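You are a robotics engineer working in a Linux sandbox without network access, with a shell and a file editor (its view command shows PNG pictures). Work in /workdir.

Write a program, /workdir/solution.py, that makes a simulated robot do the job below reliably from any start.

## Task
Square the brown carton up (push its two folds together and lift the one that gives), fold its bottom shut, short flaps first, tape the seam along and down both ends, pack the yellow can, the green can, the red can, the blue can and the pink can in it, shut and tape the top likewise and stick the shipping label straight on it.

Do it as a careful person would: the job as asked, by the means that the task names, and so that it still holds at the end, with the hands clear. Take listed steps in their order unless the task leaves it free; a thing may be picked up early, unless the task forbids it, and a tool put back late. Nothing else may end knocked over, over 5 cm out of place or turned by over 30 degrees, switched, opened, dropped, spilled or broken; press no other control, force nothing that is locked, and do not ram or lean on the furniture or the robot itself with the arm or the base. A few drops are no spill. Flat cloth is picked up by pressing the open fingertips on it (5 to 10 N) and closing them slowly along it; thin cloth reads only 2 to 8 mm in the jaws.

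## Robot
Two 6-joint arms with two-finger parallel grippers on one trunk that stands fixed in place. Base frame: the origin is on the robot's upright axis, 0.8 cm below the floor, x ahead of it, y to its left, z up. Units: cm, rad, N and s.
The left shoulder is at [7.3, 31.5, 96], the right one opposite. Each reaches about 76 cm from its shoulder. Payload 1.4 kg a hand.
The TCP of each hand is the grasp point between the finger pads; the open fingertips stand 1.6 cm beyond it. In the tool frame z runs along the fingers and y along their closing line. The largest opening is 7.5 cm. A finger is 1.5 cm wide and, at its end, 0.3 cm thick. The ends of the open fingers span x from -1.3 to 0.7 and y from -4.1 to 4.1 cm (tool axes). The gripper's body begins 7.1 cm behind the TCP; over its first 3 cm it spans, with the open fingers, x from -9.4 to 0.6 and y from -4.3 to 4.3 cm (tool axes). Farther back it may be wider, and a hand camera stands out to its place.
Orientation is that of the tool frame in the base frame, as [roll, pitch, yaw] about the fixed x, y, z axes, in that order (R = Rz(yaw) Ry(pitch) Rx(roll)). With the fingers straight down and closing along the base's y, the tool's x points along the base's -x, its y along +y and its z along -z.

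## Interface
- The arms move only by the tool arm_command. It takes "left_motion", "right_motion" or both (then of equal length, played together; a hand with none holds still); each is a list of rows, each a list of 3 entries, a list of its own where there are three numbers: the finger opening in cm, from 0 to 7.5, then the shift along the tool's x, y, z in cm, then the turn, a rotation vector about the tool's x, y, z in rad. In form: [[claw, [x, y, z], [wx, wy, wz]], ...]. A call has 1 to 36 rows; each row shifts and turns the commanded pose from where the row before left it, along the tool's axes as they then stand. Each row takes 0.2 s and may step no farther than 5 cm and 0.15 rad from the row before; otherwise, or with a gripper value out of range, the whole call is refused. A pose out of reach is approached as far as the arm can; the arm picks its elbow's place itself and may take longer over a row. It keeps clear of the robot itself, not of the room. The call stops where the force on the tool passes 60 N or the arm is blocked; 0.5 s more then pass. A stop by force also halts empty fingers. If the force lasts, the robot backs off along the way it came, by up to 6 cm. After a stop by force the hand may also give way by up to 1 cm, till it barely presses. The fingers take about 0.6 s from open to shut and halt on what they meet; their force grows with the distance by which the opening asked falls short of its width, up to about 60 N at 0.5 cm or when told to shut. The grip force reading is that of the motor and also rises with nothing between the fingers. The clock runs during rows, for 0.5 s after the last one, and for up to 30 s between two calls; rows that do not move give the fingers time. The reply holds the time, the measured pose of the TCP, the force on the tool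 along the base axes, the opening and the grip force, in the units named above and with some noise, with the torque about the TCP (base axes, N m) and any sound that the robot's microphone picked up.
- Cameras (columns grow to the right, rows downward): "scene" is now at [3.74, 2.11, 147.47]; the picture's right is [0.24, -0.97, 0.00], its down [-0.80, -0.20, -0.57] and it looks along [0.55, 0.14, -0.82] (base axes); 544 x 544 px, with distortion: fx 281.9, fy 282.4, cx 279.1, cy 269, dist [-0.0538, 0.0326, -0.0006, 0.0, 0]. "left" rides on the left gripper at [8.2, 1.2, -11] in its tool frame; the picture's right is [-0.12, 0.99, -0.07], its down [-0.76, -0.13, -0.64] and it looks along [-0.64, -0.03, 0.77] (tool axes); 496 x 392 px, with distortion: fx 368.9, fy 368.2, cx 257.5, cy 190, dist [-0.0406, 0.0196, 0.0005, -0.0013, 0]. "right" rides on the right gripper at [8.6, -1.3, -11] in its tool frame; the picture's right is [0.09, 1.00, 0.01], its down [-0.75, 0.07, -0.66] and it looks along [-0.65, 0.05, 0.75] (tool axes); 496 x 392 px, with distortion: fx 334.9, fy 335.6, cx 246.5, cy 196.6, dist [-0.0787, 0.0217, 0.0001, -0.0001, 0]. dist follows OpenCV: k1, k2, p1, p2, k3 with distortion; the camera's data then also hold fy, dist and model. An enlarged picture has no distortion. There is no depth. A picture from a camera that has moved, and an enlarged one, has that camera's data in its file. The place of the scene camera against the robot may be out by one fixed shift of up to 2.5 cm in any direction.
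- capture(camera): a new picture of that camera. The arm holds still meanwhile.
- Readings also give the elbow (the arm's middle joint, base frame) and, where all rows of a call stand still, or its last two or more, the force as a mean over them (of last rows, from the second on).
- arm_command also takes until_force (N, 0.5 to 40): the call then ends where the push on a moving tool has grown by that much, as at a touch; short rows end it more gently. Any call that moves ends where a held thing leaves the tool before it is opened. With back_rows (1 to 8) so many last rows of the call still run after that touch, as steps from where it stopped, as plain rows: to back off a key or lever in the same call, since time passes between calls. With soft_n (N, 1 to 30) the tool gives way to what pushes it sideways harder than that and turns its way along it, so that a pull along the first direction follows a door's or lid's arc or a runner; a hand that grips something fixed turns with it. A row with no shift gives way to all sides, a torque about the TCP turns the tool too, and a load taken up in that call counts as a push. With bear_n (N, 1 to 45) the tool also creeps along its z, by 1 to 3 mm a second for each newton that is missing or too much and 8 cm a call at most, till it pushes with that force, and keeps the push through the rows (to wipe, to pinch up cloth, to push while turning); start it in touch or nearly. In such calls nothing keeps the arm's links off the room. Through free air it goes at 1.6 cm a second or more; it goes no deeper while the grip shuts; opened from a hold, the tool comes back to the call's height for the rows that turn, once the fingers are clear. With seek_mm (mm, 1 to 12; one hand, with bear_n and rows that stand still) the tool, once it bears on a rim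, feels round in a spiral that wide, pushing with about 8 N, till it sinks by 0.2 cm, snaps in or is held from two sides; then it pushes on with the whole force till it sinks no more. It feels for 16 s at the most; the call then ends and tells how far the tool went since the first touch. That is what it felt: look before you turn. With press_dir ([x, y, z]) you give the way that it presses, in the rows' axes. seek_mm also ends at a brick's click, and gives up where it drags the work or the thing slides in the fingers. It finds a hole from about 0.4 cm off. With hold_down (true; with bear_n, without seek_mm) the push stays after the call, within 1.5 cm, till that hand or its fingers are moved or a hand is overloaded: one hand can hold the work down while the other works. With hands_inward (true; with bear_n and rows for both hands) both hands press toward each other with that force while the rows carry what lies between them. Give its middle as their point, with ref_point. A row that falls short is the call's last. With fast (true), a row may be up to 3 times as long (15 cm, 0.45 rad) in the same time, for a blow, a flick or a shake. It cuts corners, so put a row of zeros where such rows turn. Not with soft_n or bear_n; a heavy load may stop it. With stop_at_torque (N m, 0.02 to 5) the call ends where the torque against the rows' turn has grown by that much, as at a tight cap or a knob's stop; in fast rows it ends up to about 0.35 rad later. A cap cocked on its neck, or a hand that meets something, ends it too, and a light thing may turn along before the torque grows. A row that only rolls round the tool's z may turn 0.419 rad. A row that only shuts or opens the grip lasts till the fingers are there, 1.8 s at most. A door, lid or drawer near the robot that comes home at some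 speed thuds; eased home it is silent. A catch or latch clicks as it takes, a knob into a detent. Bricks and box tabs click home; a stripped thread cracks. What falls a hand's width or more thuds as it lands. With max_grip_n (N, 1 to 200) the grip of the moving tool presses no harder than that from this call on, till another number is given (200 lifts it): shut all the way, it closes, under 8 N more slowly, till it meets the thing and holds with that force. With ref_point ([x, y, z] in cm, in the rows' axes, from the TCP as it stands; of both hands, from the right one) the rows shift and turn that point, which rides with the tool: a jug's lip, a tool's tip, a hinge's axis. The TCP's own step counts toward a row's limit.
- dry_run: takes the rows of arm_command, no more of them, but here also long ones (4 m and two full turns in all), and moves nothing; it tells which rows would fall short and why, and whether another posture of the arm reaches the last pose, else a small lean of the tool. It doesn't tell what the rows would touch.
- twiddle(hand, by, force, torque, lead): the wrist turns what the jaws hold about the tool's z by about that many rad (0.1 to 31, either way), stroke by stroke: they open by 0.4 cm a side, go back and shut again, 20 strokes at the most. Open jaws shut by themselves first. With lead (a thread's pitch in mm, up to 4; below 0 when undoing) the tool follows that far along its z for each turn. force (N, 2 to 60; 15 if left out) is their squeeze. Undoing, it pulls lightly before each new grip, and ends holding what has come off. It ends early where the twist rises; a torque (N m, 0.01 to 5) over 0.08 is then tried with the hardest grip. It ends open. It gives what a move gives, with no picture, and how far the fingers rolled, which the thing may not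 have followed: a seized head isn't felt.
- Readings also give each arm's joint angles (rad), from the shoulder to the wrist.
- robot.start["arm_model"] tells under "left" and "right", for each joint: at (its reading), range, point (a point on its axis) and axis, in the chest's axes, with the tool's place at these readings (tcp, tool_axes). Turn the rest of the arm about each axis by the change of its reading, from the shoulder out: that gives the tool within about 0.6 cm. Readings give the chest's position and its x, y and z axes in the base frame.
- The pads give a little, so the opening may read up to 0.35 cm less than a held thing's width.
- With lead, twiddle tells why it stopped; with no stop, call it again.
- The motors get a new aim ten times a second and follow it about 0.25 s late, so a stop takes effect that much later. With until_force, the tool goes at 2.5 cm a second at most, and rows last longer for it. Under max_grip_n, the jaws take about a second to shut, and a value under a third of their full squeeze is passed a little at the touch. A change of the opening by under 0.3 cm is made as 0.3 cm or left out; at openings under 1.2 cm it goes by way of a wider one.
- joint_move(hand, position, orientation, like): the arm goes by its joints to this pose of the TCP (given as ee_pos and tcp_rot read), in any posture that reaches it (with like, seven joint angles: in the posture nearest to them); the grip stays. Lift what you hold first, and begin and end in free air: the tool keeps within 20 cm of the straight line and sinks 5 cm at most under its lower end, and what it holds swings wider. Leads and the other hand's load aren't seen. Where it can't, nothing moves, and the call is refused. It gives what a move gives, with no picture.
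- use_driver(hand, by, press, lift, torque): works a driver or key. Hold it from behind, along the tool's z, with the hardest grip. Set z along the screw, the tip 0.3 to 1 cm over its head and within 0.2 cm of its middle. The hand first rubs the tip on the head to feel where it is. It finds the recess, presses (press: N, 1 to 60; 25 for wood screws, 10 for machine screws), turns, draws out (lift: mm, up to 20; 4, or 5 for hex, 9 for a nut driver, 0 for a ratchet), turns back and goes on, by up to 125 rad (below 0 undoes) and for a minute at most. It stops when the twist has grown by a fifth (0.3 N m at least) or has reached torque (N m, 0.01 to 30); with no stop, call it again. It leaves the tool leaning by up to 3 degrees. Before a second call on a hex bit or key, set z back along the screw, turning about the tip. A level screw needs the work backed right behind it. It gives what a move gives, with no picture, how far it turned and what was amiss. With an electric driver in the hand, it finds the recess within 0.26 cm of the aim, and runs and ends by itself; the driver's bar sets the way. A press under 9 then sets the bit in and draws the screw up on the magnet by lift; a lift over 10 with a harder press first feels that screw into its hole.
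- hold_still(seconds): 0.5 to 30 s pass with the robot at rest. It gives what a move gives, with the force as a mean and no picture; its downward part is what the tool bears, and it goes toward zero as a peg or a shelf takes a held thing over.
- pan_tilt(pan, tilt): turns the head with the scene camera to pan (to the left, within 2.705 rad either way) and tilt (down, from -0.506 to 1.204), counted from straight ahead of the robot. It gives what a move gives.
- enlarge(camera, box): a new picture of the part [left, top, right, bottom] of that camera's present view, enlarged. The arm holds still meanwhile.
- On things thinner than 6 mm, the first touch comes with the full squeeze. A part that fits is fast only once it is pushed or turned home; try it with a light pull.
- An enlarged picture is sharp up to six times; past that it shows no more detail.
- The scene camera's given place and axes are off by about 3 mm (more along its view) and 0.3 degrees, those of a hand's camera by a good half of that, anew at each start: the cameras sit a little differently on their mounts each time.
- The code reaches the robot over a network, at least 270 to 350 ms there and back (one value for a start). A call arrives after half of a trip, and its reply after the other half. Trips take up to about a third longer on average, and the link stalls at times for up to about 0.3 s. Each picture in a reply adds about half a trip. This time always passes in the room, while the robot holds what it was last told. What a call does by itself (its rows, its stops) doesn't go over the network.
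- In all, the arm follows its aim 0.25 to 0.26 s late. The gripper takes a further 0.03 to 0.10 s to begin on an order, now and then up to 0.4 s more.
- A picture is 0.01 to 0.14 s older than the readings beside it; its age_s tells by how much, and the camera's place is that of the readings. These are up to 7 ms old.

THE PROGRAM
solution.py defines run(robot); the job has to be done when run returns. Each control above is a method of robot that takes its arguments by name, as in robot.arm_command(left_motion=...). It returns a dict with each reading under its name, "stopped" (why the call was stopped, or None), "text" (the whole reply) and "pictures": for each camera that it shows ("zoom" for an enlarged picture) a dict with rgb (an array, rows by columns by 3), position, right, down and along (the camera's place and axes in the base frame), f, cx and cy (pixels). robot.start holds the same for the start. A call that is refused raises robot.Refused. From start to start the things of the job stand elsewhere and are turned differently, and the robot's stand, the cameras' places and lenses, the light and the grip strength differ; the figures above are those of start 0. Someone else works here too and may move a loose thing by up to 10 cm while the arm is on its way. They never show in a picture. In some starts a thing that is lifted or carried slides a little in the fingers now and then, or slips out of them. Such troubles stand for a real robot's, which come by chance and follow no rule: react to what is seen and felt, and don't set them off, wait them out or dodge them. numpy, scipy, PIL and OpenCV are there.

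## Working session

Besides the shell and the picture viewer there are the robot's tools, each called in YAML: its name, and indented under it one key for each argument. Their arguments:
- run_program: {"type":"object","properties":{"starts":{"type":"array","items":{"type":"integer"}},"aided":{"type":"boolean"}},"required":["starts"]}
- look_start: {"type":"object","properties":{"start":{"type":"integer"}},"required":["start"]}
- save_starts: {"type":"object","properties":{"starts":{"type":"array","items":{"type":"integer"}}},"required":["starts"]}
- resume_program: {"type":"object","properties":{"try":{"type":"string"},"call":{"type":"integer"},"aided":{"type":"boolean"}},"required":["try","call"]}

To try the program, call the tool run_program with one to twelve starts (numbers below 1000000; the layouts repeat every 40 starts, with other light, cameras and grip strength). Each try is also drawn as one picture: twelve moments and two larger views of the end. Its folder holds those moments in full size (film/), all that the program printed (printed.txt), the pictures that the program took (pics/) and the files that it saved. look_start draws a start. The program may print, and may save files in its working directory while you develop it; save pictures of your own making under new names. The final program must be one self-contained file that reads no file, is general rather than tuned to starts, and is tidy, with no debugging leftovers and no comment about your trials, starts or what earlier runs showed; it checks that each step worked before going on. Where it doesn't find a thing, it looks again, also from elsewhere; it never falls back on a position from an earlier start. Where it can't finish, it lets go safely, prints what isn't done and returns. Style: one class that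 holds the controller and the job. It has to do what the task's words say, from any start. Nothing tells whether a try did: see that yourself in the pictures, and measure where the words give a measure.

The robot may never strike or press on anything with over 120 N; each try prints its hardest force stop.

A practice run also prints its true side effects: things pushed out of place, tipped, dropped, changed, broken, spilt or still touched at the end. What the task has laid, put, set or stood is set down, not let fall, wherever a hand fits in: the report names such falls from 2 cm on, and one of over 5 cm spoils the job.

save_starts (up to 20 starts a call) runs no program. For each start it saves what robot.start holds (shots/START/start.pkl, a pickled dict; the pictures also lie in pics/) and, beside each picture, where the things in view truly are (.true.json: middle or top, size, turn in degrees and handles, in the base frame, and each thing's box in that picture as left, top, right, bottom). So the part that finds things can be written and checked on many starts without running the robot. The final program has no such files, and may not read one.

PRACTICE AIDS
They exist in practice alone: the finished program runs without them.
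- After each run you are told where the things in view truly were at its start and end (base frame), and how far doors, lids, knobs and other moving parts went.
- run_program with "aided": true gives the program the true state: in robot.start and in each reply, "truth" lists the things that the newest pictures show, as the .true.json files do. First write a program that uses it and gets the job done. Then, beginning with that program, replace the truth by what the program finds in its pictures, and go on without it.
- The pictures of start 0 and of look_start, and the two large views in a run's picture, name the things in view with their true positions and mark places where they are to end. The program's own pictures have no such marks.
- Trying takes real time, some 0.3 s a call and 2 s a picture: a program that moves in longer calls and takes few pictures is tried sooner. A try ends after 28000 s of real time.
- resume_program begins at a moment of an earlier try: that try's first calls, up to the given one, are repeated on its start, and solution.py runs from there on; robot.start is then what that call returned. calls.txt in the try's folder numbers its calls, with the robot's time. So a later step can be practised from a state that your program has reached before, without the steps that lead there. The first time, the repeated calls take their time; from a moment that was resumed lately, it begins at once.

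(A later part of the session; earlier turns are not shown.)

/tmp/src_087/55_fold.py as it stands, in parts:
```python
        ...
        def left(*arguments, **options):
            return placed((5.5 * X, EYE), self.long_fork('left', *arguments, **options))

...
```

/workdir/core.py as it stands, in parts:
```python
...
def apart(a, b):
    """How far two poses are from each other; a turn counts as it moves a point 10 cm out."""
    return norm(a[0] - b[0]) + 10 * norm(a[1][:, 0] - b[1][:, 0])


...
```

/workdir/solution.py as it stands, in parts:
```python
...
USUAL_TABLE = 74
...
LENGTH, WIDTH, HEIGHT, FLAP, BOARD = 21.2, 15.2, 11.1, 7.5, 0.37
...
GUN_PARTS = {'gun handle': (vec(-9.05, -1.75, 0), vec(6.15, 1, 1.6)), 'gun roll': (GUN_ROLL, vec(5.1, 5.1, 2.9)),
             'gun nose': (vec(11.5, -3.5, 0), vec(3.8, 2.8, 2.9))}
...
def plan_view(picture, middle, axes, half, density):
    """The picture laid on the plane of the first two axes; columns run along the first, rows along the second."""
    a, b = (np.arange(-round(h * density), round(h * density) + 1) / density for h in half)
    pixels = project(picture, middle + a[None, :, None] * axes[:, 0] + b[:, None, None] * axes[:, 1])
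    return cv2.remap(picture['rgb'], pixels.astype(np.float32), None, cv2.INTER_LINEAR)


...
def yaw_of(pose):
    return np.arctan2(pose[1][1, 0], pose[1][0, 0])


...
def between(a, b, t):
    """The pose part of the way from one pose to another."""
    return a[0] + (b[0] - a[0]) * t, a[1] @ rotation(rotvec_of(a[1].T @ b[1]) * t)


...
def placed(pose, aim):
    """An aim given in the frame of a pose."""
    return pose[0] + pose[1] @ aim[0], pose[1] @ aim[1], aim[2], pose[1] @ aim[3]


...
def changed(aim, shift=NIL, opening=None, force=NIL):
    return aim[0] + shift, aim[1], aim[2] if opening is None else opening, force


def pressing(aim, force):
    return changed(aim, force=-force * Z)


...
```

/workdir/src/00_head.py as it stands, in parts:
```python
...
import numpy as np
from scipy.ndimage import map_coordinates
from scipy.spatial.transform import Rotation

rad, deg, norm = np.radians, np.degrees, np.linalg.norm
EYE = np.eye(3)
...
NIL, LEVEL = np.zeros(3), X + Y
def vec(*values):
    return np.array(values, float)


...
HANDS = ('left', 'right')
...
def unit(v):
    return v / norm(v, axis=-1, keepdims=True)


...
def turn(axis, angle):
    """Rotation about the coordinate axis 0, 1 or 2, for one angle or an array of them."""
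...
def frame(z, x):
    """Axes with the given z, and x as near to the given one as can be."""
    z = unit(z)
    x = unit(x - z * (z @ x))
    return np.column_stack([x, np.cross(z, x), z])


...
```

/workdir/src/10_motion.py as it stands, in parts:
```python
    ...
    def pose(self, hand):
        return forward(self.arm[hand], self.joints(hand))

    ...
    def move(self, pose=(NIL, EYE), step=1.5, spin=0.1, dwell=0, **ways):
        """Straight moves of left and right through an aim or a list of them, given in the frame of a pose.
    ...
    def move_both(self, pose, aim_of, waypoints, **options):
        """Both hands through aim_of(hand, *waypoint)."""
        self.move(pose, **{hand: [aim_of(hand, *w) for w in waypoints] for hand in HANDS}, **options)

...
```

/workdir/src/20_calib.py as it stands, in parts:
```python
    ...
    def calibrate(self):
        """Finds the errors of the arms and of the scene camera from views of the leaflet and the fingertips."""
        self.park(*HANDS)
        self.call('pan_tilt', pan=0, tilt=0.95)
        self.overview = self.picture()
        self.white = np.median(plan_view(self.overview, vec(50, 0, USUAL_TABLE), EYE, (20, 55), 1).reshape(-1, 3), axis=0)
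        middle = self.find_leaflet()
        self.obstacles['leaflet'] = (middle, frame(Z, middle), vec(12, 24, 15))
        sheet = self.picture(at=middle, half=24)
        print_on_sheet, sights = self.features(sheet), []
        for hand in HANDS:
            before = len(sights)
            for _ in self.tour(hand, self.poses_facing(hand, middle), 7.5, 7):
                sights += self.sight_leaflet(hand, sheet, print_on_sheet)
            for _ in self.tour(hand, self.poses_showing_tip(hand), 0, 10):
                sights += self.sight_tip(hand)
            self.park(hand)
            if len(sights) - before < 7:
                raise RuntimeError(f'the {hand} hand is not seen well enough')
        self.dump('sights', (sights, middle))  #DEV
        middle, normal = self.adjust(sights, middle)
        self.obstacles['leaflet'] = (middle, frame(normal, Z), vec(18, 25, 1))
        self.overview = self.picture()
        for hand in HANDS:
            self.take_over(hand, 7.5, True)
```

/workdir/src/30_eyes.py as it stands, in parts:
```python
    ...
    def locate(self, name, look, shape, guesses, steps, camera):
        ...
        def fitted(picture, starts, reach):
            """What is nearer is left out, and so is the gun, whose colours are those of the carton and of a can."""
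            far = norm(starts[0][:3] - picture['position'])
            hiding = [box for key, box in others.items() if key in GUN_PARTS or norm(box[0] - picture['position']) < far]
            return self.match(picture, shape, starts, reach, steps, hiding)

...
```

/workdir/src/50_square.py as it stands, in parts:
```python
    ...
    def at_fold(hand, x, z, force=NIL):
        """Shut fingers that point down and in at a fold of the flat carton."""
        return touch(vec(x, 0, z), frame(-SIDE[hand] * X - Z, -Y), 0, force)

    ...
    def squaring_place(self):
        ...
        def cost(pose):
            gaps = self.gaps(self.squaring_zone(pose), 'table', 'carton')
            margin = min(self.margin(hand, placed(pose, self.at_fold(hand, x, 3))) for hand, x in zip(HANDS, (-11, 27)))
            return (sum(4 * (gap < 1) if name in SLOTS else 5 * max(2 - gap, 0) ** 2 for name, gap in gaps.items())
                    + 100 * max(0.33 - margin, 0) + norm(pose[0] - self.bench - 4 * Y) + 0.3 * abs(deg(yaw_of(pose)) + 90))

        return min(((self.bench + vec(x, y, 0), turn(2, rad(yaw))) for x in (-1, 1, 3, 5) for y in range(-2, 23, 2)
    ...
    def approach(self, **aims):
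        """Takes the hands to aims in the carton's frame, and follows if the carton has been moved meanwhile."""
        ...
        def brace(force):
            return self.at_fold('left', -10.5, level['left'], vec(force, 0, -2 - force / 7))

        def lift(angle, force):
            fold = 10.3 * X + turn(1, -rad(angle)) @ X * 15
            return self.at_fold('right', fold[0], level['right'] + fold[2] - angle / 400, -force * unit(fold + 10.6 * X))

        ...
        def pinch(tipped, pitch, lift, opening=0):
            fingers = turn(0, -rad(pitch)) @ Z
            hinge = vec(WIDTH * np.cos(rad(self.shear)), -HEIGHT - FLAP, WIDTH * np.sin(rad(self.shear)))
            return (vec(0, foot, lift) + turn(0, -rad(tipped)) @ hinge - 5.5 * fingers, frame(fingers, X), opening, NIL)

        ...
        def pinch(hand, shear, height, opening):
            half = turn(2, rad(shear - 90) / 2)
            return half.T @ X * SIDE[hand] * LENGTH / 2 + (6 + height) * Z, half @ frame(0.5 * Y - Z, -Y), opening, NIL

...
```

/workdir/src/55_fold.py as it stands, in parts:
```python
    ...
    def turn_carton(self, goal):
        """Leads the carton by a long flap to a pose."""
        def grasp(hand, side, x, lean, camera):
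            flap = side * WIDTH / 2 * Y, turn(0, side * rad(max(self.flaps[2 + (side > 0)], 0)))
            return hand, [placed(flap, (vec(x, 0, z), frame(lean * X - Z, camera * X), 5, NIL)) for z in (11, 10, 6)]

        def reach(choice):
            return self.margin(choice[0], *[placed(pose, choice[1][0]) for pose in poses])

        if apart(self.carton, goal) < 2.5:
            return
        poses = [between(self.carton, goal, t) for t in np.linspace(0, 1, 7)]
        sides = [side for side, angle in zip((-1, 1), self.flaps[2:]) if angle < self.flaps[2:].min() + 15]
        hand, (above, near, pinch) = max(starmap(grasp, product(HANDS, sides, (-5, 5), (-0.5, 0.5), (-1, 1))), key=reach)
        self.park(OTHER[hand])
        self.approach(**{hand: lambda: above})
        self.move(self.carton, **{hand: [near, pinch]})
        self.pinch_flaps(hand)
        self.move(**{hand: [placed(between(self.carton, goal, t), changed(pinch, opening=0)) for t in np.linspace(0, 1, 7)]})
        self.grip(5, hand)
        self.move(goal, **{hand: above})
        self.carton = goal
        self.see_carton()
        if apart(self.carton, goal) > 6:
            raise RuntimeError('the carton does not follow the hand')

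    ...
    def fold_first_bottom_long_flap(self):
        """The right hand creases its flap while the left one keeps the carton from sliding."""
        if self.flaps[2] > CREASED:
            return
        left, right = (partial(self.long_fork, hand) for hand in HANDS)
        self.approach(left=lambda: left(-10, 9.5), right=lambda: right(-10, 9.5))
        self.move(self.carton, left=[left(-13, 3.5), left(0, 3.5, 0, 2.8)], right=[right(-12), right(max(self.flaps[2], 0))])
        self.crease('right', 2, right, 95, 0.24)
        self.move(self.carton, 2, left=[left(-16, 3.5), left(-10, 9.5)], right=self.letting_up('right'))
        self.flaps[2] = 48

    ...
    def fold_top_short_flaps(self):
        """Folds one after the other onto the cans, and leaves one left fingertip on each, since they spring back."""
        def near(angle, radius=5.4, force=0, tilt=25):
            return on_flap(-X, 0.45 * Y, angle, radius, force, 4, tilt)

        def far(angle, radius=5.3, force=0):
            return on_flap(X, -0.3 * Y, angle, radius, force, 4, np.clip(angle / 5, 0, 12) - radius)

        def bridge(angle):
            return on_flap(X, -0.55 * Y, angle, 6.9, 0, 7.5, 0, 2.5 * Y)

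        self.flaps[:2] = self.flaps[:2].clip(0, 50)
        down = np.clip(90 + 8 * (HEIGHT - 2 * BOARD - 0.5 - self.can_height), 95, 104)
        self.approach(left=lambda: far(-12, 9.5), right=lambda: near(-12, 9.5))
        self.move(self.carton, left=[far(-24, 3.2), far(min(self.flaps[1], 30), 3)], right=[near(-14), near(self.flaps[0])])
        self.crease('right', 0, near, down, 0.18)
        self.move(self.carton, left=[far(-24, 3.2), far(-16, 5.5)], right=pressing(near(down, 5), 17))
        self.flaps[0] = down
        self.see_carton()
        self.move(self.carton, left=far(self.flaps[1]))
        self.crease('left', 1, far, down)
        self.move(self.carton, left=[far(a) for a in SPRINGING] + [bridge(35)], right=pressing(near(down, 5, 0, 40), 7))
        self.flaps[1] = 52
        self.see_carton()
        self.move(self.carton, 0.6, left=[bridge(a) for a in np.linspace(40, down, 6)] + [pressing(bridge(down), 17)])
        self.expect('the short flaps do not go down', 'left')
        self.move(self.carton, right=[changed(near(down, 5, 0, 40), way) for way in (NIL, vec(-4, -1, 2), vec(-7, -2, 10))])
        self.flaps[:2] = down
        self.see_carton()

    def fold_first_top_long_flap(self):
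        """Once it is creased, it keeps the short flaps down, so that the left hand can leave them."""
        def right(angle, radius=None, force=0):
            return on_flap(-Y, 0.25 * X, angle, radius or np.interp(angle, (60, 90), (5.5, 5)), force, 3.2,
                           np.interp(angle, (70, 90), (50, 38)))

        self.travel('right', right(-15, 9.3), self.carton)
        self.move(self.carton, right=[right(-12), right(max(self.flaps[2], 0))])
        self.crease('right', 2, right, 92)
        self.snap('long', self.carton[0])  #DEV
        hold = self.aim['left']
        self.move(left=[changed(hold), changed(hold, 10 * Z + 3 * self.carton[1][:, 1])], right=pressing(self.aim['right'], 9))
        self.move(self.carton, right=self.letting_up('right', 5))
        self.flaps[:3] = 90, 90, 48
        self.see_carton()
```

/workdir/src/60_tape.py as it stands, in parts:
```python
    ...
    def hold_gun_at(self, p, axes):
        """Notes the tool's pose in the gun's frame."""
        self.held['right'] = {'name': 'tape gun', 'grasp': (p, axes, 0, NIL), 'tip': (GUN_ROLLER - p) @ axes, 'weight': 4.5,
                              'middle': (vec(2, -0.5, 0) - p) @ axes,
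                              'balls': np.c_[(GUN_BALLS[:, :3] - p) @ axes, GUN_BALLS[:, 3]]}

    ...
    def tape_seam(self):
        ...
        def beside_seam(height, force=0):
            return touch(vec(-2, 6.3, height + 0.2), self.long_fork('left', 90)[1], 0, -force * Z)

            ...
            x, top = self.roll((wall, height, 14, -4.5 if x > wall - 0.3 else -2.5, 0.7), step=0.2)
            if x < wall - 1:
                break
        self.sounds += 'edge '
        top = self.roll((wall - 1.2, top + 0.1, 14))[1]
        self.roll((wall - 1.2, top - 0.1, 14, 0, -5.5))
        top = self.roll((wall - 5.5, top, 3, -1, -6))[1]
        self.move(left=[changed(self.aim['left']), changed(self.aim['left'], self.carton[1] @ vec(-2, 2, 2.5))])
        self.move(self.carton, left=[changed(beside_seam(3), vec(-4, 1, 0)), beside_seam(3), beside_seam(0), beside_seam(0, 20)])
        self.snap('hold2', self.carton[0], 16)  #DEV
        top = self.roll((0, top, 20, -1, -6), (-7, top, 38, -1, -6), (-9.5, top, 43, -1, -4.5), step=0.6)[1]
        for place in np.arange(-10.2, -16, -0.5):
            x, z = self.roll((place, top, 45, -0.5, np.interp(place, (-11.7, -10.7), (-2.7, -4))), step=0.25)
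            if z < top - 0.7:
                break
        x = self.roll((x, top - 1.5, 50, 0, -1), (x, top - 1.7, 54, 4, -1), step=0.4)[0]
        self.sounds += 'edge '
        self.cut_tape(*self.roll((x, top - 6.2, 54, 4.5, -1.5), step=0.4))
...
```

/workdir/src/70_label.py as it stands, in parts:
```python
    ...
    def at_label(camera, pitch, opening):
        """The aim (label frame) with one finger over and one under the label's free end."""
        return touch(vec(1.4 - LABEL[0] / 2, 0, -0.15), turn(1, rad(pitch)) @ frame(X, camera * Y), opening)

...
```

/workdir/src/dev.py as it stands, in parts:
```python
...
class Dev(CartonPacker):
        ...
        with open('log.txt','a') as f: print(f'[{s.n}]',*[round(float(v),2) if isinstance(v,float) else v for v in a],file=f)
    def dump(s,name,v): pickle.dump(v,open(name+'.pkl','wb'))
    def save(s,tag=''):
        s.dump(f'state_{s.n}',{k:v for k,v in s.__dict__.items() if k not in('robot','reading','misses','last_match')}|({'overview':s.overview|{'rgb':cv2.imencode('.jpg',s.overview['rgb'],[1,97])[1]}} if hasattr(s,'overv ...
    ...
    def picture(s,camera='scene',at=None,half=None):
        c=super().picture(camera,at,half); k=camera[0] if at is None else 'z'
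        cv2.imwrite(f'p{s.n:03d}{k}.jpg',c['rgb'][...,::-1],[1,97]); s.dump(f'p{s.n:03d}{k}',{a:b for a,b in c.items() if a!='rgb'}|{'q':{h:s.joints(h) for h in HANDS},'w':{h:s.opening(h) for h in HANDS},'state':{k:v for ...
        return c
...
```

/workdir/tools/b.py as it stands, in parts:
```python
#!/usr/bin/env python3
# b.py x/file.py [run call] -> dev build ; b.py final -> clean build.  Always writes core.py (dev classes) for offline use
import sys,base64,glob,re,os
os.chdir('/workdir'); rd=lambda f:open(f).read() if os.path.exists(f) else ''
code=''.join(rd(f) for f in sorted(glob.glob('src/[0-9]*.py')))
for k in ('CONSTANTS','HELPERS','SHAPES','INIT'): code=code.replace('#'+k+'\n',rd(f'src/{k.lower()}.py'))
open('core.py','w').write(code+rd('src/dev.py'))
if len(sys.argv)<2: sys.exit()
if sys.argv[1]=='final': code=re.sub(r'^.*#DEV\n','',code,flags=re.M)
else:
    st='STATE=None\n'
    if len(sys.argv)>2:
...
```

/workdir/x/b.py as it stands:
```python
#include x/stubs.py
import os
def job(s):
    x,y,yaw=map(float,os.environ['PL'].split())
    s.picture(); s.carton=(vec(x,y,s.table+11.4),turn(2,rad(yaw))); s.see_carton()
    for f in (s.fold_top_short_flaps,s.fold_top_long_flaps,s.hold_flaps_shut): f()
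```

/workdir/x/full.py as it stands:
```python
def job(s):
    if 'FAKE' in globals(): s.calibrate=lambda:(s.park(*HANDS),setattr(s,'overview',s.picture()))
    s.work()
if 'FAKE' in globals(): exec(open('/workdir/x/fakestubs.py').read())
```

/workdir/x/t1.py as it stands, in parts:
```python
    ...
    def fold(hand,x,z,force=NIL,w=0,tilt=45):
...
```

```bash
cd /workdir && sed -n 81,200p src/50_square.py | grep -v '#DEV'; cat src/70_label.py | grep -v '#DEV'
```

```text
    def open_carton(self):
        """Pushes the folds together and lifts the one that gives till the carton is past square."""
        def brace(force):
            return self.at_fold('left', -10.5, level['left'], vec(force, 0, -2 - force / 7))

        def lift(angle, force):
            fold = 10.3 * X + turn(1, -rad(angle)) @ X * 15
            return self.at_fold('right', fold[0], level['right'] + fold[2] - angle / 400, -force * unit(fold + 10.6 * X))

        def squeeze(steps, **options):
            self.move(self.carton, left=[brace(force * np.cos(rad(angle) / 2.5)) for angle, force in steps],
                      right=[lift(*step) for step in steps], **options)
            return norm(self.tip('left') - self.tip('right'))

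        outside = {'left': -12, 'right': 27.5}
        self.approach(**{hand: lambda hand=hand: self.at_fold(hand, outside[hand], 8) for hand in HANDS})
        self.move(self.carton, **{hand: self.at_fold(hand, outside[hand], -0.5, -2 * Z) for hand in HANDS})
        self.expect('a hand does not get down to its fold', *HANDS)
        if abs(self.tip('left')[2] - self.tip('right')[2]) > 0.7:
            raise RuntimeError('a hand has come down on something')
        self.set_table(np.mean([self.tip(hand)[2] for hand in HANDS]))
        level, start = {hand: self.tip(hand)[2] - self.table for hand in HANDS}, self.shear
        level['right'] += self.fold_height
        self.move(self.carton, 0.5, right=changed(lift(start, 0), 2.2 * X))
        level['right'] -= self.lag('right')[2]
        self.move(self.carton, 0.5, left=changed(brace(0), 0.1 * Z), right=lift(start, 0))
        span = squeeze([(start, 9)])
        if max(norm(self.lag(hand)) for hand in HANDS) > 1.8:
            self.fold_height -= 0.15
            raise RuntimeError('the fingers miss the folds')
        most = np.interp(start, (5, 18), (32, 20))
        squeeze([(start, most), (start + 4, most), (start + 8, 0.8 * most), (start + 17, 17)], step=0.4)
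        given = span - squeeze([(max(30, start + 20), 11), (48, 9)], step=1)
        if not 1.3 < given < 4.7:
            if given < 1.3:
                squeeze([(start, 12)], step=1)
                self.fold_height += 0.2
            raise RuntimeError('the fold does not give')
        squeeze([(angle, np.interp(angle, (50, 70), (7, 5))) for angle in np.linspace(56, 104, 6)], step=1, dwell=2)
        self.carton = (self.carton[0] + self.carton[1][:, 0] * max(self.carton[0][1] - 5, 0), self.carton[1])
        self.move(self.carton, 1, left=changed(brace(0), 0.4 * Z, force=4 * X), right=lift(100, 5))
        self.move(self.carton, 1, left=brace(0), right=[lift(angle, force) for angle, force in ((90, 2), (75, 1), (60, 0))])
        self.move(self.carton, left=[self.at_fold('left', -12, 1.5), self.at_fold('left', -14, 8)],
                  right=[changed(lift(60, 0), vec(3, 0, 1.5)), changed(lift(60, 0), vec(4.5, 0, 4.5))])
        self.shear = 55
        self.see_carton()
        if self.shear < 40:
            raise RuntimeError('the carton does not stay open')

    def stand_carton_up(self):
        """Takes the lying tube by its upper bottom flap and tips it onto its top flaps."""
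        def pinch(tipped, pitch, lift, opening=0):
            fingers = turn(0, -rad(pitch)) @ Z
            hinge = vec(WIDTH * np.cos(rad(self.shear)), -HEIGHT - FLAP, WIDTH * np.sin(rad(self.shear)))
            return (vec(0, foot, lift) + turn(0, -rad(tipped)) @ hinge - 5.5 * fingers, frame(fingers, X), opening, NIL)

        if self.stance != 'lying':
            return
        foot = HEIGHT / 2 + FLAP
        self.park('left')
        self.approach(right=lambda: changed(pinch(0, 120, 0.5, 4), -5.5 * Y))
        self.move(self.carton, 2, right=[changed(pinch(0, 120, -0.8, 4), -4.5 * Y), pinch(0, 120, -2.3, 4)])
        self.move(self.carton, 0.5, right=pinch(0, 115, 0.3), dwell=1)
        if self.opening('right') < 0.12:
            raise RuntimeError('the fingers missed the flap')
        axes = turn(2, rad(-45 - self.shear / 2))
        goal = (self.bench - axes @ vec(WIDTH / 2 * np.cos(rad(self.shear)), foot + WIDTH / 2 * np.sin(rad(self.shear)), 0), axes)
        self.move(step=2, right=[placed(between(self.carton, goal, t), pinch(tipped, pitch, 1.5))
                                 for tipped, pitch, t in ((20, 118, 0.2), (38, 135, 0.6), (60, 160, 1))])
        self.move(goal, 1, right=[pinch(60, 160, 0), pinch(75, 160, 0), pinch(90, 158, 0)])
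        self.grip(5, 'right')
        self.nudge('right', -6 * self.aim['right'][1][:, 2])
        self.stance, self.carton = 'bottom up', (self.bench + (HEIGHT + FLAP) * Z, axes)
        self.see_carton()

    def true_carton_up(self):
        """Shears the standing tube by its short flaps until it springs back to square."""
        def pinch(hand, shear, height, opening):
            half = turn(2, rad(shear - 90) / 2)
            return half.T @ X * SIDE[hand] * LENGTH / 2 + (6 + height) * Z, half @ frame(0.5 * Y - Z, -Y), opening, NIL

        beyond = 53
        for slack in (4.5, 7, 9):
            self.approach(**{hand: lambda hand=hand: placed((NIL, turn(2, rad(self.shear - 90) / 2)), pinch(hand, self.shear, 5, 5))
                             for hand in HANDS[::-1]})
            self.move_both((self.carton[0], self.carton[1] @ turn(2, rad(self.shear - 90) / 2)), pinch, [(self.shear, 4, 5), (self.shear, 0, 5)])
            self.pinch_flaps(*HANDS)
            way = np.sign(90 - self.shear)
            self.carton, self.shear = (self.bench + vec(-2, 0, HEIGHT + FLAP), turn(2, -np.pi / 2)), 90
            self.move_both(self.carton, pinch, [(90, 1, 0), (90 + way * beyond / 2, 1, 0), (90 + way * beyond, 1, 0)], spin=0.08, dwell=2)
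            self.move_both(self.carton, pinch, [(90 + way * beyond / 2, 1, 0), (90, 1, 0), (90, 0, 0)], spin=0.08)
            self.grip(4, *HANDS)
            self.move_both(self.carton, pinch, [(90, 5, 4)])
            self.see_carton()
            if abs(self.shear - 91) < slack:
                return
            beyond = 57 if np.sign(90 - self.shear) == way else 30
        raise RuntimeError('the carton does not stay square')

    # ------------------------------------------------------------------ the label

    @staticmethod
    def at_label(camera, pitch, opening):
        """The aim (label frame) with one finger over and one under the label's free end."""
        return touch(vec(1.4 - LABEL[0] / 2, 0, -0.15), turn(1, rad(pitch)) @ frame(X, camera * Y), opening)

    def laying_label(self, camera, droop, opening=0):
        """The aim (frame of the label's place) that has the far end of the drooping label on the carton."""
        return touch(5 * X - turn(1, rad(droop)) @ X * 9.5, self.at_label(camera, 22, 0)[1], opening)

    def label_plan(self):
        """The carton's pose, the side of the right hand's camera and its pitch that suit the feeder's place."""
        def worth(plan):
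            pose, camera, pitch = plan
            aims = [placed(self.label, changed(self.at_label(camera, pitch, 2.5), way)) for way in (NIL, -4 * X, 10 * Z)]
            points, radii = self.balls_at('right', *aims)
            carton = pose[0] - HEIGHT / 2 * Z, pose[1], vec(LENGTH, WIDTH, HEIGHT) / 2 + 0.3
            gap = min(*self.gaps((points, radii), 'feeder', 'carton').values(), (box_gap(points, carton) - radii).min())
            if pose is not self.carton:
                gap = min(gap, *self.gaps(self.balls_at('right', self.clasp(pose, 'right', 1)), 'carton').values())
            margin = self.margin('right', *aims, *[placed(pose, self.laying_label(camera, droop)) for droop in (8, 50)])
            return min(margin, 0.2) + min(gap, 0.7) / 5 - pitch / 200 - apart(pose, self.carton) / 300

        poses = [self.carton] + [self.on_bench(1, y, 22) for y in (3, 6, 9)]
        return max(product(poses, (-1, 1), (30, 38)), key=worth)

    def take_label(self):
        self.park(*HANDS)
        self.see_label()
        pose, camera, pitch = self.label_plan()
        self.slide_carton(pose)
        self.park('left')
        aim = self.at_label(camera, pitch, 2.5)
        for _ in range(4):
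            before = self.label
            self.travel('right', changed(aim, vec(-4, 0, 0.6)), self.label)
            self.see_label()
            if norm(self.label[0] - before[0]) < 1.5 and self.aim['right'][2] == aim[2]:
                self.move(self.label, 0.7, right=aim)
                self.move(self.label, 0.3, right=changed(aim, 0.8 * Z, 0), dwell=2)
                self.move(self.label, 1, right=changed(aim, vec(-1, 0, 14), 0))
                balls = vec((-2, 0, -1.5), (2, -2, -3), (2, 2, -3), (1, -2, -5), (1, 2, -5)) - aim[0]
                self.held['right'] = {'name': 'label', 'tip': FINGERTIP, 'weight': 0, 'middle': NIL, 'camera': camera,
                                      'balls': np.c_[balls @ aim[1], [4] * 5]}
                if not self.label_lies_at(self.label, 1.5):
                    return
                self.held['right'] = None
        raise RuntimeError('the label could not be taken')

    def label_place(self):
        return self.carton[0] - 3 * self.carton[1][:, 1], self.carton[1]

    @staticmethod
    def dab(x, y, height=0, force=0, lean=0.35):
        """The left hand's aim (frame of the label's place) for pressing the label on."""
        return touch(vec(x, y, height + 0.3), frame(vec(0.08, -lean, -1), Y), 3, -force * Z)

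    def lay_label(self):
        """Lays it on a long flap from its far end on, and pins it with the left hand while the right one lets go."""
        if self.label is None:
            return
        if not self.held['right']:
            self.take_label()
        lay, pin = partial(self.laying_label, self.held['right']['camera']), partial(self.dab, 3, 1.5, lean=0.65)
        self.approach(right=lambda: changed(lay(36), vec(0, -3, 5)))
        place = self.label_place()
        self.move(place, 0.7, right=[lay(droop) for droop in (36, 28, 20, 14, 8)])
        self.held['right'] = self.label = None
        self.travel('left', pin(6), place)
        self.move(place, 1, left=[pin(), pin(0, 9)], dwell=1)
        self.move(place, 0.5, right=[changed(lay(8, 1.5), way) for way in (0.7 * Z, vec(-5, 0, 1.5))])
        self.nudge('right', vec(0, -3, 4))
        self.park('right')
        self.move(place, left=[pin(), pin(3)])

    def press_label(self):
        place = self.label_place()
        self.travel('left', self.dab(3, 0, 4), place)
        for y, x in product((0, -2.5, 2.5), (3.2, 1.6, 0, -1.6, -3.2)):
            down = [self.dab(x, y, 1.2), self.dab(x, y), self.dab(x, y, 0, 12)]
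            self.move(place, left=down + down[::-1])
        self.nudge('left', 6 * Z)
        self.park('left')
        if not self.label_lies_at(place, 3.5):
            raise RuntimeError('the label does not lie straight on the carton')
```

```bash
cd /workdir && python3 - <<'E'
import sys,re; sys.path.insert(0,'tools'); from ed import *
sub('src/00_head.py',"from scipy.ndimage import map_coordinates\n","")
sub('src/20_calib.py',"        self.white = np.median(plan_view(self.overview, vec(50, 0, USUAL_TABLE), EYE, (20, 55), 1).reshape(-1, 3), axis=0)\n",
"        self.white = np.median(plan_view(self.overview, vec(50, 0, USUAL_TABLE), EYE, (20, 55), 1), axis=(0, 1))\n")
sub('src/30_eyes.py',"            hiding = [box for key, box in others.items() if key in GUN_PARTS or norm(box[0] - picture['position']) < far]",
"            hiding = [box for key, box in others.items()\n                      if key in GUN_PARTS or norm(box[0] - picture['position']) < far]")
sub('src/50_square.py',"""                    + 100 * max(0.33 - margin, 0) + norm(pose[0] - self.bench - 4 * Y) + 0.3 * abs(deg(yaw_of(pose)) + 90))""",
"""                    + 100 * max(0.33 - margin, 0) + norm(pose[0] - self.bench - 4 * Y)
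                    + 0.3 * abs(deg(yaw_of(pose)) + 90))""",
"""            return self.at_fold('right', fold[0], level['right'] + fold[2] - angle / 400, -force * unit(fold + 10.6 * X))""",
"""            height = level['right'] + fold[2] - angle / 400
            return self.at_fold('right', fold[0], height, -force * unit(fold + 10.6 * X))""",
"""        self.move(self.carton, 1, left=brace(0), right=[lift(angle, force) for angle, force in ((90, 2), (75, 1), (60, 0))])""",
"""        self.move(self.carton, 1, left=brace(0), right=[lift(90, 2), lift(75, 1), lift(60, 0)])""",
"""            hinge = vec(WIDTH * np.cos(rad(self.shear)), -HEIGHT - FLAP, WIDTH * np.sin(rad(self.shear)))
            return (vec(0, foot, lift) + turn(0, -rad(tipped)) @ hinge - 5.5 * fingers, frame(fingers, X), opening, NIL)
""","""            hinge = turn(0, -rad(tipped)) @ vec(slant, -HEIGHT - FLAP, across)
            return vec(0, foot, lift) + hinge - 5.5 * fingers, frame(fingers, X), opening, NIL
""","""        foot = HEIGHT / 2 + FLAP
""","""        foot, slant, across = HEIGHT / 2 + FLAP, WIDTH * np.cos(rad(self.shear)), WIDTH * np.sin(rad(self.shear))
""","""        goal = (self.bench - axes @ vec(WIDTH / 2 * np.cos(rad(self.shear)), foot + WIDTH / 2 * np.sin(rad(self.shear)), 0), axes)
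""","""        goal = (self.bench - axes @ vec(slant / 2, foot + across / 2, 0), axes)
""","""            self.approach(**{hand: lambda hand=hand: placed((NIL, turn(2, rad(self.shear - 90) / 2)), pinch(hand, self.shear, 5, 5))
                             for hand in HANDS[::-1]})
            self.move_both((self.carton[0], self.carton[1] @ turn(2, rad(self.shear - 90) / 2)), pinch, [(self.shear, 4, 5), (self.shear, 0, 5)])
""","""            self.approach(**{hand: partial(at_flap, hand, 5) for hand in HANDS[::-1]})
            self.move_both(self.carton, at_flap, [(4,), (0,)])
""","""        beyond = 53
""","""        def at_flap(hand, height):
            return placed((NIL, turn(2, rad(self.shear - 90) / 2)), pinch(hand, self.shear, height, 5))

        beyond = 53
""","""            self.move_both(self.carton, pinch, [(90, 1, 0), (90 + way * beyond / 2, 1, 0), (90 + way * beyond, 1, 0)], spin=0.08, dwell=2)
""","""            shearing = [(90 + way * beyond * share, 1, 0) for share in (0, 0.5, 1)]
            self.move_both(self.carton, pinch, shearing, spin=0.08, dwell=2)
""","""[(90 + way * beyond / 2, 1, 0), (90, 1, 0), (90, 0, 0)], spin=0.08)""","""shearing[1::-1] + [(90, 0, 0)], spin=0.08)""")
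sub('src/55_fold.py',"""        hand, (above, near, pinch) = max(starmap(grasp, product(HANDS, sides, (-5, 5), (-0.5, 0.5), (-1, 1))), key=reach)
""","""        choices = starmap(grasp, product(HANDS, sides, (-5, 5), (-0.5, 0.5), (-1, 1)))
        hand, (above, near, pinch) = max(choices, key=reach)
""","""        self.move(**{hand: [placed(between(self.carton, goal, t), changed(pinch, opening=0)) for t in np.linspace(0, 1, 7)]})
""","""        self.move(**{hand: [placed(between(self.carton, goal, t), changed(pinch, opening=0))
                            for t in np.linspace(0, 1, 7)]})
""","""left(0, 3.5, 0, 2.8)], right=[right(-12)""","""left(0, 3.5, 0, 2.8)],
                  right=[right(-12)""","""far(min(self.flaps[1], 30), 3)], right=[near(-14)""","""far(min(self.flaps[1], 30), 3)],
                  right=[near(-14)""","""right=[changed(near(down, 5, 0, 40), way) for way in (NIL,""","""right=[changed(near(down, 5, 0, 40), way)
                                      for way in (NIL,""","""3 * self.carton[1][:, 1])], right=pressing(self.aim['right'], 9))""","""3 * self.carton[1][:, 1])],
                  right=pressing(self.aim['right'], 9))""")
sub('src/60_tape.py',"""@ axes, 'weight': 4.5,
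                              'middle':""","""@ axes,
                              'weight': 4.5, 'middle':""","""beside_seam(3), beside_seam(0), beside_seam(0, 20)])""","""beside_seam(3), beside_seam(0),
                                     beside_seam(0, 20)])""")
sub('src/70_label.py',"""            aims = [placed(self.label, changed(self.at_label(camera, pitch, 2.5), way)) for way in (NIL, -4 * X, 10 * Z)]
""","""            pinch = self.at_label(camera, pitch, 2.5)
            aims = [placed(self.label, changed(pinch, way)) for way in (NIL, -4 * X, 10 * Z)]
""")
s=open('src/10_motion.py').read(); m=re.search(r'    def push\(self, hand\):.*?\n\n',s,re.S); open('src/10_motion.py','w').write(s.replace(m[0],''))
sub('src/dev.py',"    def dump(s,name,v)",m[0].rstrip('\n')+"\n    def dump(s,name,v)")
E
python3 tools/b.py final; awk 'length>120' solution.py; grep -v '#DEV' src/20_calib.py; sed -n '1,83p;114,150p;209,260p' src/55_fold.py | grep -v '#DEV'
```

```text
    # ------------------------------------------------------------------ cameras

    def picture(self, camera='scene', at=None, half=None):
        """A picture with its camera's corrected pose; with at, an enlarged one of that spot of the scene."""
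        if at is None:
            raw = self.call('capture', camera=camera)['pictures'][camera]
        else:
            size = self.overview['rgb'].shape[0]
            r = min(size / 2, half * self.overview['focus'][0] / ((at - self.overview['position'])
                                                                  @ self.overview['axes'][:, 2]))
            u = np.clip(project(self.overview, at), r, size - r)
            raw = self.call('enlarge', camera=camera, box=[int(v) for v in np.r_[u - r, u + r]])['pictures']['zoom']
        position, axes = vec(*raw['position']), frame(vec(*raw['along']), vec(*raw['right']))
        if camera == 'scene':
            position, axes = position + self.camera_offset[:3], rotation(self.camera_offset[3:]) @ axes
        else:
            (read_p, read_axes), (p, true_axes) = self.read_pose(camera), self.pose(camera)
            correction = true_axes @ read_axes.T
            position, axes = p + correction @ (position - read_p), correction @ axes
        return {'rgb': np.asarray(raw['rgb'], np.uint8), 'position': position, 'axes': axes,
                'focus': vec(raw['f'], raw.get('fy', raw['f'])), 'centre': vec(raw['cx'], raw['cy']),
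                'k': raw.get('dist', (0, 0)), 'camera': camera}

    @staticmethod
    def features(picture):
        grey = cv2.normalize(cv2.cvtColor(picture['rgb'], cv2.COLOR_RGB2GRAY), None, 0, 255, cv2.NORM_MINMAX)
        points, looks = cv2.SIFT_create(1500, contrastThreshold=0.03).detectAndCompute(grey, None)
        return np.array([point.pt for point in points]), looks

    def find_leaflet(self):
        """The rough middle of the leaflet: where the table holds the most print."""
        points = on_level(self.overview, self.features(self.overview)[0], 85)
        points = points[(points[:, 0] > 45) & (norm(points[:, :2], axis=1) < 105)]
        near = norm(points[:, None] - points, axis=-1) < 18
        return points[near[near.sum(1).argmax()]].mean(0)

    def tour(self, hand, poses, opening, stops):
        """Visits some of the poses, as unlike each other as can be, and yields at each."""
        choice = np.array([q for q, margin in (inverse(self.arm[hand], *pose) for pose in poses) if margin > 0.2])
        choice = choice[self.clearance(hand, choice, opening) > 3]
        chosen = [PARKED]
        for _ in range(min(stops, len(choice))):
            apart = norm((choice[:, None] - np.array(chosen)) * vec(3, 2, 2, 1, 1, 0.7), axis=-1)
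            chosen.append(choice[apart.min(1).argmax()])
        del chosen[0]
        while chosen:
            q = chosen.pop(np.abs(chosen - self.posture[hand]).max(1).argmin())
            self.travel(hand, (*forward(self.arm[hand], q), opening, NIL))
            yield

    @staticmethod
    def poses_facing(hand, target):
        """Poses in which the hand's camera sees the target."""
        random = np.random.default_rng(0)
        for _ in range(1500):
            eye = random.uniform((18, -18, 94), (48, 40, 128)) * vec(1, -SIDE[hand], 1)
            axes = frame(target - eye, random.normal(size=3)) @ frame(vec(-0.54, 0, 0.84), X).T
            yield eye - axes @ vec(8.4, 0, -11), axes

    def poses_showing_tip(self, hand):
        """Poses in which the scene camera sees the shut fingers' tip against a light ground."""
        random, eye = np.random.default_rng(0), self.overview['position']
        brightness = self.overview['rgb'].max(2)
        light = cv2.erode(brightness, np.ones((21, 21))) > 0.5 * self.white.max()
        for _ in range(2500):
            tip = random.uniform((26, -12, 88), (52, 26, 103)) * vec(1, -SIDE[hand], 1)
            axes = frame(vec(0, 0.5 * SIDE[hand], -1) + 0.6 * random.normal(size=3), random.normal(size=3))
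            sight, pose = unit(tip - eye), (tip - axes @ FINGERTIP, axes)
            column, row = project(self.overview, tip).astype(int)
            q, margin = inverse(self.arm[hand], *pose)
            if margin > 0.2 and light[row, column] and abs(sight @ axes[:, 2]) < 0.6:
                points, radii = arm_balls(self.arm[hand], q[None], hand_balls(0))
                off = norm(np.cross(points[0] - tip - 1.5 * axes[:, 2], sight), axis=1)
                if (off > radii + 1)[radii > 1.55].all():
                    yield pose

    def sight_tip(self, hand):
        """The ray from the scene camera to the shut fingers' tip."""
        p, axes = self.pose(hand)
        picture = self.picture(at=p + axes @ FINGERTIP, half=5)
        root, end = project(picture, np.array([p, p + axes @ FINGERTIP]))
        brightness = cv2.GaussianBlur(picture['rgb'].max(2), (0, 0), 1.5)
        near = norm(np.indices(brightness.shape).T - len(brightness) / 2, axis=-1) < 0.37 * len(brightness)
        dark = near & (brightness < np.percentile(brightness, (3, 80)) @ (0.6, 0.4))
        for pixels in blobs(opened(dark, 9))[:1]:
            along = pixels @ unit(end - root)
            pixels = pixels[along > along.max() - 35]
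            if pixels.std(0).max() < 22:
                return [(hand, self.joints(hand), rays(picture, pixels.mean(0)))]
        return []

    def sight_leaflet(self, hand, sheet, print_on_sheet):
        """Rays from the scene camera and from the hand's one (tool frame) to the same bits of print."""
        picture = self.picture(hand)
        points, looks = self.features(picture)
        pairs = cv2.BFMatcher().knnMatch(looks, print_on_sheet[1], k=2) if len(points) else []
        pairs = np.array([(a.queryIdx, a.trainIdx) for a, b in pairs if a.distance < 0.8 * b.distance])
        if len(pairs) < 15:
            return []
        here, there = points[pairs[:, 0]], print_on_sheet[0][pairs[:, 1]]
        good = np.flatnonzero(cv2.findHomography(there, here, cv2.RANSAC, 3)[1])
        if len(np.unique(there[good], axis=0)) < 12:
            return []
        good = good[np.linspace(0, len(good) - 1, min(len(good), 50)).astype(int)]
        p, axes = self.pose(hand)
        return [(hand, self.joints(hand), rays(sheet, there[good]), (picture['position'] - p) @ axes,
                 rays(picture, here[good]) @ axes)]

    def adjust(self, sights, leaflet):
        """Fits the arms and the cameras so that the rays of all sights meet; the leaflet is a plane."""
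        spread = {'joints': np.tile(rad([1.2, 1.2, 1.2, 3, 3, 3]), (2, 1)),
                  'mounts': np.tile([0.7, 0.7, 0.3, 0.01, 0.012, 0.005], (2, 1)),
                  'cameras': np.tile([0.2, 0.2, 0.2, 0.0035, 0.0035, 0.0035], (2, 1)),
                  'scene': vec(1.2, 1.2, 1.2, 0.0035, 0.0035, 0.0035), 'plane': vec(8, 0.5, 0.5),
                  'scatter': np.full((len(sights), 6), rad(0.1))}
        ends = np.cumsum([s.size for s in spread.values()])
        to_leaflet = leaflet - self.overview['position']

        def unpack(x):
            v = {name: s * part.reshape(s.shape) for (name, s), part in zip(spread.items(), np.split(x, ends))}
            return v, {hand: (SIDE[hand], ARMS[hand][1] + m[:3], rotation(m[3:] - 0.01 * Y))
                       for hand, m in zip(HANDS, v['mounts'])}

        def errors(x):
            v, arms = unpack(x)
            eye, head, misses = self.overview['position'] + v['scene'][:3], rotation(v['scene'][3:]), []
            normal = frame(to_leaflet, Z) @ vec(*v['plane'][1:], 1)
            postures = np.array([sight[1] for sight in sights]) + v['scatter']
            for hand, offset, camera in zip(HANDS, v['joints'], v['cameras']):
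                lens = rotation(camera[3:])
                for (owner, _, seen, *own), p, axes in zip(sights, *forward(arms[hand], postures + offset)):
                    seen = seen @ head.T
                    if owner == hand and own:
                        points = eye + seen * ((norm(to_leaflet) + v['plane'][0]) / (seen @ normal))[:, None]
                        meant = unit(points - p - axes @ (own[0] + camera[:3]))
                        misses.append(500 * (meant - own[1] @ (axes @ lens).T).ravel())
                    elif owner == hand:
                        misses.append(np.cross(p + 1.3 * axes[:, 2] - eye, seen) / 0.08)
            return np.concatenate(misses), x

        v, self.arm = unpack(fit(errors, np.zeros(ends[-1]), [100, 20, 4, 1.5, 1.5]))
        self.joint_offset, self.camera_offset = dict(zip(HANDS, v['joints'])), v['scene']
        eye = self.overview['position'] + v['scene'][:3]
        return eye + to_leaflet + v['plane'][0] * unit(to_leaflet), unit(frame(to_leaflet, Z) @ vec(*v['plane'][1:], 1))

    def calibrate(self):
        """Finds the errors of the arms and of the scene camera from views of the leaflet and the fingertips."""
        self.park(*HANDS)
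        self.call('pan_tilt', pan=0, tilt=0.95)
        self.overview = self.picture()
        self.white = np.median(plan_view(self.overview, vec(50, 0, USUAL_TABLE), EYE, (20, 55), 1), axis=(0, 1))
        middle = self.find_leaflet()
        self.obstacles['leaflet'] = (middle, frame(Z, middle), vec(12, 24, 15))
        sheet = self.picture(at=middle, half=24)
        print_on_sheet, sights = self.features(sheet), []
        for hand in HANDS:
            before = len(sights)
            for _ in self.tour(hand, self.poses_facing(hand, middle), 7.5, 7):
                sights += self.sight_leaflet(hand, sheet, print_on_sheet)
            for _ in self.tour(hand, self.poses_showing_tip(hand), 0, 10):
                sights += self.sight_tip(hand)
            self.park(hand)
            if len(sights) - before < 7:
                raise RuntimeError(f'the {hand} hand is not seen well enough')
        middle, normal = self.adjust(sights, middle)
        self.obstacles['leaflet'] = (middle, frame(normal, Z), vec(18, 25, 1))
        self.overview = self.picture()
        for hand in HANDS:
            self.take_over(hand, 7.5, True)

    # ------------------------------------------------------------------ folding

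    def crease(self, hand, flap, fork, end, give=0.13):
        """Folds a flap by the aims fork(angle, force), while the other hand leans against the push.

        The finger would slide down a stiff flap if it ran ahead, so it waits for it and pushes the harder.
        Give is how far, for each newton, the fingers and the carton yield without the joints showing it.
        """
        def stroke(*angles, dwell=0):
            aims = [placed(self.carton, fork(a, force=force)) for a in angles]
            self.move(step=0.7, dwell=dwell, **{
                hand: [changed(aim, give * aim[3] * LEVEL, force=aim[3]) for aim in aims],
                other: [changed(hold, force=hold[3] - aim[3] * LEVEL) for aim in aims]})
            return (self.lag(other) * LEVEL - self.lag(hand)) @ unit(aims[-1][3])

        other, trouble = OTHER[hand], f'a {"long" if flap > 1 else "short"} flap does not fold'
        hold, angle, force = self.aim[other], max(self.flaps[flap], 0), 5.5 if flap > 1 else 4.5
        for _ in range(9):
            if angle > 55:
                break
            trail = stroke(angle + 10, angle + 20)
            angle, force = angle + np.clip(20 - 10 * trail, 0, 20), np.clip(force + trail, 3, 10)
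        if angle <= 55:
            raise RuntimeError(trouble)
        stroke(*np.linspace(angle, end, 6)[1:], dwell=2)
        self.expect(trouble, hand)

    def splay_long_flaps(self):
        """Bends both a little outward, so that the short flaps pass between them.

        For want of reach, the empty carton is rocked toward the robot meanwhile, and it is set down square.
        """
        def pinch(hand, height, opening, angle=0, shear=0):
            out, ahead = -SIDE[hand] * Y, np.sign((self.carton[0] - ARMS[hand][1]) @ self.carton[1][:, 0]) * X
            place, lean = (2, 0.4) if hand == 'left' and not empty else (-6, 1.1)
            flap = (out - out[1] * X * rad(shear) * empty) * WIDTH / 2, rotation(np.cross(Z, out) * rad(angle))
            return placed(flap, (height * Z + place * ahead, frame(lean * ahead - Z, -ahead), opening, NIL))

        empty = not self.packed
        self.approach(**{hand: lambda hand=hand: pinch(hand, 10.5, 4.5) for hand in HANDS[::-1]})
        self.move_both(self.carton, pinch, [(9.5, 4.5), (6, 4.5)])
        self.grip(0, *HANDS)
        (p, axes), edge, shear = self.carton, vec(0, -WIDTH / 2, -HEIGHT - FLAP), 1.1 * (93 - self.shear)
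        rocked = axes @ turn(0, rad(8) * empty)
        self.move_both((p + (axes - rocked) @ edge, rocked), pinch, [(6, 0, 14, shear + 5)], spin=0.06, dwell=1)
        self.move_both(self.carton, pinch, [(6, 0, 3, shear)], spin=0.06)
        self.grip(3, *HANDS)
        self.move_both(self.carton, pinch, [(10.5, 3, 1)])
        self.flaps[2:] = -3

    def fold_bottom_short_flaps(self):
        """Folds both at once, and then so far into the carton that they spring back to level."""
        def fork(hand, angle, radius=LEVER, force=0, opening=3.5):
            return on_flap(SIDE[hand] * X, 0.3 * Y, angle, radius, force, opening)

        def poke(hand, angle, radius=3.6, force=0):
            tilt = np.interp(angle, (100, 140), (13, 3.5))
            return on_flap(SIDE[hand] * X, 0.3 * Y, angle, radius, force, 0, tilt, -2 * Y)

        self.turn_carton(self.on_bench(-2, 0, -90))
        self.splay_long_flaps()
        self.approach(**{hand: lambda hand=hand: fork(hand, -12, 9.5) for hand in HANDS})
        stroke = [(angle, LEVER, min(angle / 3, 3.8)) for angle in range(0, 101, 5)]
        self.move_both(self.carton, fork, [(-12, 9), (-12,), (-5,), *stroke], step=0.6, dwell=2)
        self.expect('a short flap does not fold', *HANDS)
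        self.move_both(self.carton, fork, [(angle, LEVER, 0, 0) for angle in (85, 65, 45)])
        self.move_both(self.carton, poke, [(40, 4.5)])
        self.flaps[:2] = 52
        self.see_carton()
        for deepest in (150, 165, 170):
            angles = np.linspace(55, deepest, 10)
            stroke = [(a, np.interp(a, (105, 135), (4.8, 3.6)), np.interp(a, (55, 90), (0, 4.5))) for a in angles]
            self.move_both(self.carton, poke, stroke, step=1, dwell=2)
            self.expect('a short flap does not go down', *HANDS)
            self.move_both(self.carton, poke, [(a,) for a in angles[::-2]] + [(45, 4.5)])
            self.flaps[:2] = 95
            self.see_carton()
        self.move_both(self.carton, poke, [(8, 9)])

        if not all(0.12 < self.opening(hand) < 1 for hand in hands):
            raise RuntimeError('the fingers missed a flap')

    @staticmethod
    def long_fork(hand, angle, radius=LEVER, force=0, opening=3.5, shift=NIL):
        """The aim for folding the long flap on the hand's own side."""
        tilt, lean = (np.interp(angle, (0, 45), (18, 26)), 0.25) if hand == 'left' else (28, 0.2)
        return on_flap(-SIDE[hand] * Y, lean * X, angle, radius, force, opening, tilt, shift)

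    def fold_first_bottom_long_flap(self):
        """The right hand creases its flap while the left one keeps the carton from sliding."""
        if self.flaps[2] > CREASED:
            return
        left, right = (partial(self.long_fork, hand) for hand in HANDS)
        self.approach(left=lambda: left(-10, 9.5), right=lambda: right(-10, 9.5))
        self.move(self.carton, left=[left(-13, 3.5), left(0, 3.5, 0, 2.8)],
                  right=[right(-12), right(max(self.flaps[2], 0))])
        self.crease('right', 2, right, 95, 0.24)
        self.move(self.carton, 2, left=[left(-16, 3.5), left(-10, 9.5)], right=self.letting_up('right'))
        self.flaps[2] = 48

    def letting_up(self, hand, radius=LEVER):
        """The aims by which a hand lets its long flap spring back, and leaves it."""
        return [self.long_fork(hand, a, radius, 0, 0) for a in SPRINGING] + [self.long_fork(hand, 10, 9, 0, 0)]

    def fold_last_long_flap(self):
        """The left hand creases its flap while the right one presses the other down, which keeps the carton there."""
        if self.flaps[3] > CREASED:
            return
        left, right = (partial(self.long_fork, hand) for hand in HANDS)
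        self.approach(left=lambda: left(-10, 9.5), right=lambda: right(10, 9, 0, 0))
        self.move(self.carton, left=left(-12), right=right(20, 3.2, 0, 0))
        self.move(self.carton, 0.8, left=left(max(self.flaps[3], 0)),
                  right=[right(a, 3.2, force, 0) for a, force in ((45, 2), (60, 6), (75, 9), (91, 15))])
        self.crease('left', 3, left, 95, 0.18)
        self.move(self.carton, 2, left=self.letting_up('left'), right=self.letting_up('right', 3.2))
        self.flaps[3] = 48
        if apart(self.carton, goal) > 3:
            raise RuntimeError('the carton does not follow the hands')

    def fold_top_short_flaps(self):
        """Folds one after the other onto the cans, and leaves one left fingertip on each, since they spring back."""
        def near(angle, radius=5.4, force=0, tilt=25):
            return on_flap(-X, 0.45 * Y, angle, radius, force, 4, tilt)

        def far(angle, radius=5.3, force=0):
            return on_flap(X, -0.3 * Y, angle, radius, force, 4, np.clip(angle / 5, 0, 12) - radius)

        def bridge(angle):
            return on_flap(X, -0.55 * Y, angle, 6.9, 0, 7.5, 0, 2.5 * Y)

        self.flaps[:2] = self.flaps[:2].clip(0, 50)
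        down = np.clip(90 + 8 * (HEIGHT - 2 * BOARD - 0.5 - self.can_height), 95, 104)
        self.approach(left=lambda: far(-12, 9.5), right=lambda: near(-12, 9.5))
        self.move(self.carton, left=[far(-24, 3.2), far(min(self.flaps[1], 30), 3)],
                  right=[near(-14), near(self.flaps[0])])
        self.crease('right', 0, near, down, 0.18)
        self.move(self.carton, left=[far(-24, 3.2), far(-16, 5.5)], right=pressing(near(down, 5), 17))
        self.flaps[0] = down
        self.see_carton()
        self.move(self.carton, left=far(self.flaps[1]))
        self.crease('left', 1, far, down)
        self.move(self.carton, left=[far(a) for a in SPRINGING] + [bridge(35)], right=pressing(near(down, 5, 0, 40), 7))
        self.flaps[1] = 52
        self.see_carton()
        self.move(self.carton, 0.6, left=[bridge(a) for a in np.linspace(40, down, 6)] + [pressing(bridge(down), 17)])
        self.expect('the short flaps do not go down', 'left')
        self.move(self.carton, right=[changed(near(down, 5, 0, 40), way)
                                      for way in (NIL, vec(-4, -1, 2), vec(-7, -2, 10))])
        self.flaps[:2] = down
        self.see_carton()

    def fold_first_top_long_flap(self):
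        """Once it is creased, it keeps the short flaps down, so that the left hand can leave them."""
        def right(angle, radius=None, force=0):
            return on_flap(-Y, 0.25 * X, angle, radius or np.interp(angle, (60, 90), (5.5, 5)), force, 3.2,
                           np.interp(angle, (70, 90), (50, 38)))

        self.travel('right', right(-15, 9.3), self.carton)
        self.move(self.carton, right=[right(-12), right(max(self.flaps[2], 0))])
        self.crease('right', 2, right, 92)
        hold = self.aim['left']
        self.move(left=[changed(hold), changed(hold, 10 * Z + 3 * self.carton[1][:, 1])],
                  right=pressing(self.aim['right'], 9))
        self.move(self.carton, right=self.letting_up('right', 5))
        self.flaps[:3] = 90, 90, 48
        self.see_carton()
```

```bash
cd /workdir && python3 - <<'E'
import sys,re; sys.path.insert(0,'tools'); from ed import *
sub('src/20_calib.py',"            apart = norm((choice","            distances = norm((choice","choice[apart.min(1)","choice[distances.min(1)")
E
python3 tools/b.py x/full.py; cat tools/fa.sh; timeout 550 tools/fa.sh 16 21 26 30 2>&1 | cut -c1-160 | tail -30
```

```text
#!/bin/bash
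cd /workdir; tools/fakeall.sh "$@" | sed 's/,\? \?fold_first_top_long_flap:hands: -0.[0-9]*//' | grep -v "^[0-9]* {} \[\]\|^Trying\|^Stopped" | cut -c1-240 | head -16
16 {open_carton:gun handle: -0.54, fold_top_short_flaps:hands: -0.14} [] press_label  t 926.0
30 {fold_top_short_flaps:hands: -0.0} [] press_label  t 907.45
```

```bash
cd /workdir && python3 tools/b.py final && cp solution.py final_113.py && grep -c DEV solution.py; grep -n -E "open\(|pickle|self\.log|self\.snap|self\.show|self\.save|truth" solution.py
```

```text
0
1971:    def lay_carton_open(self):
```

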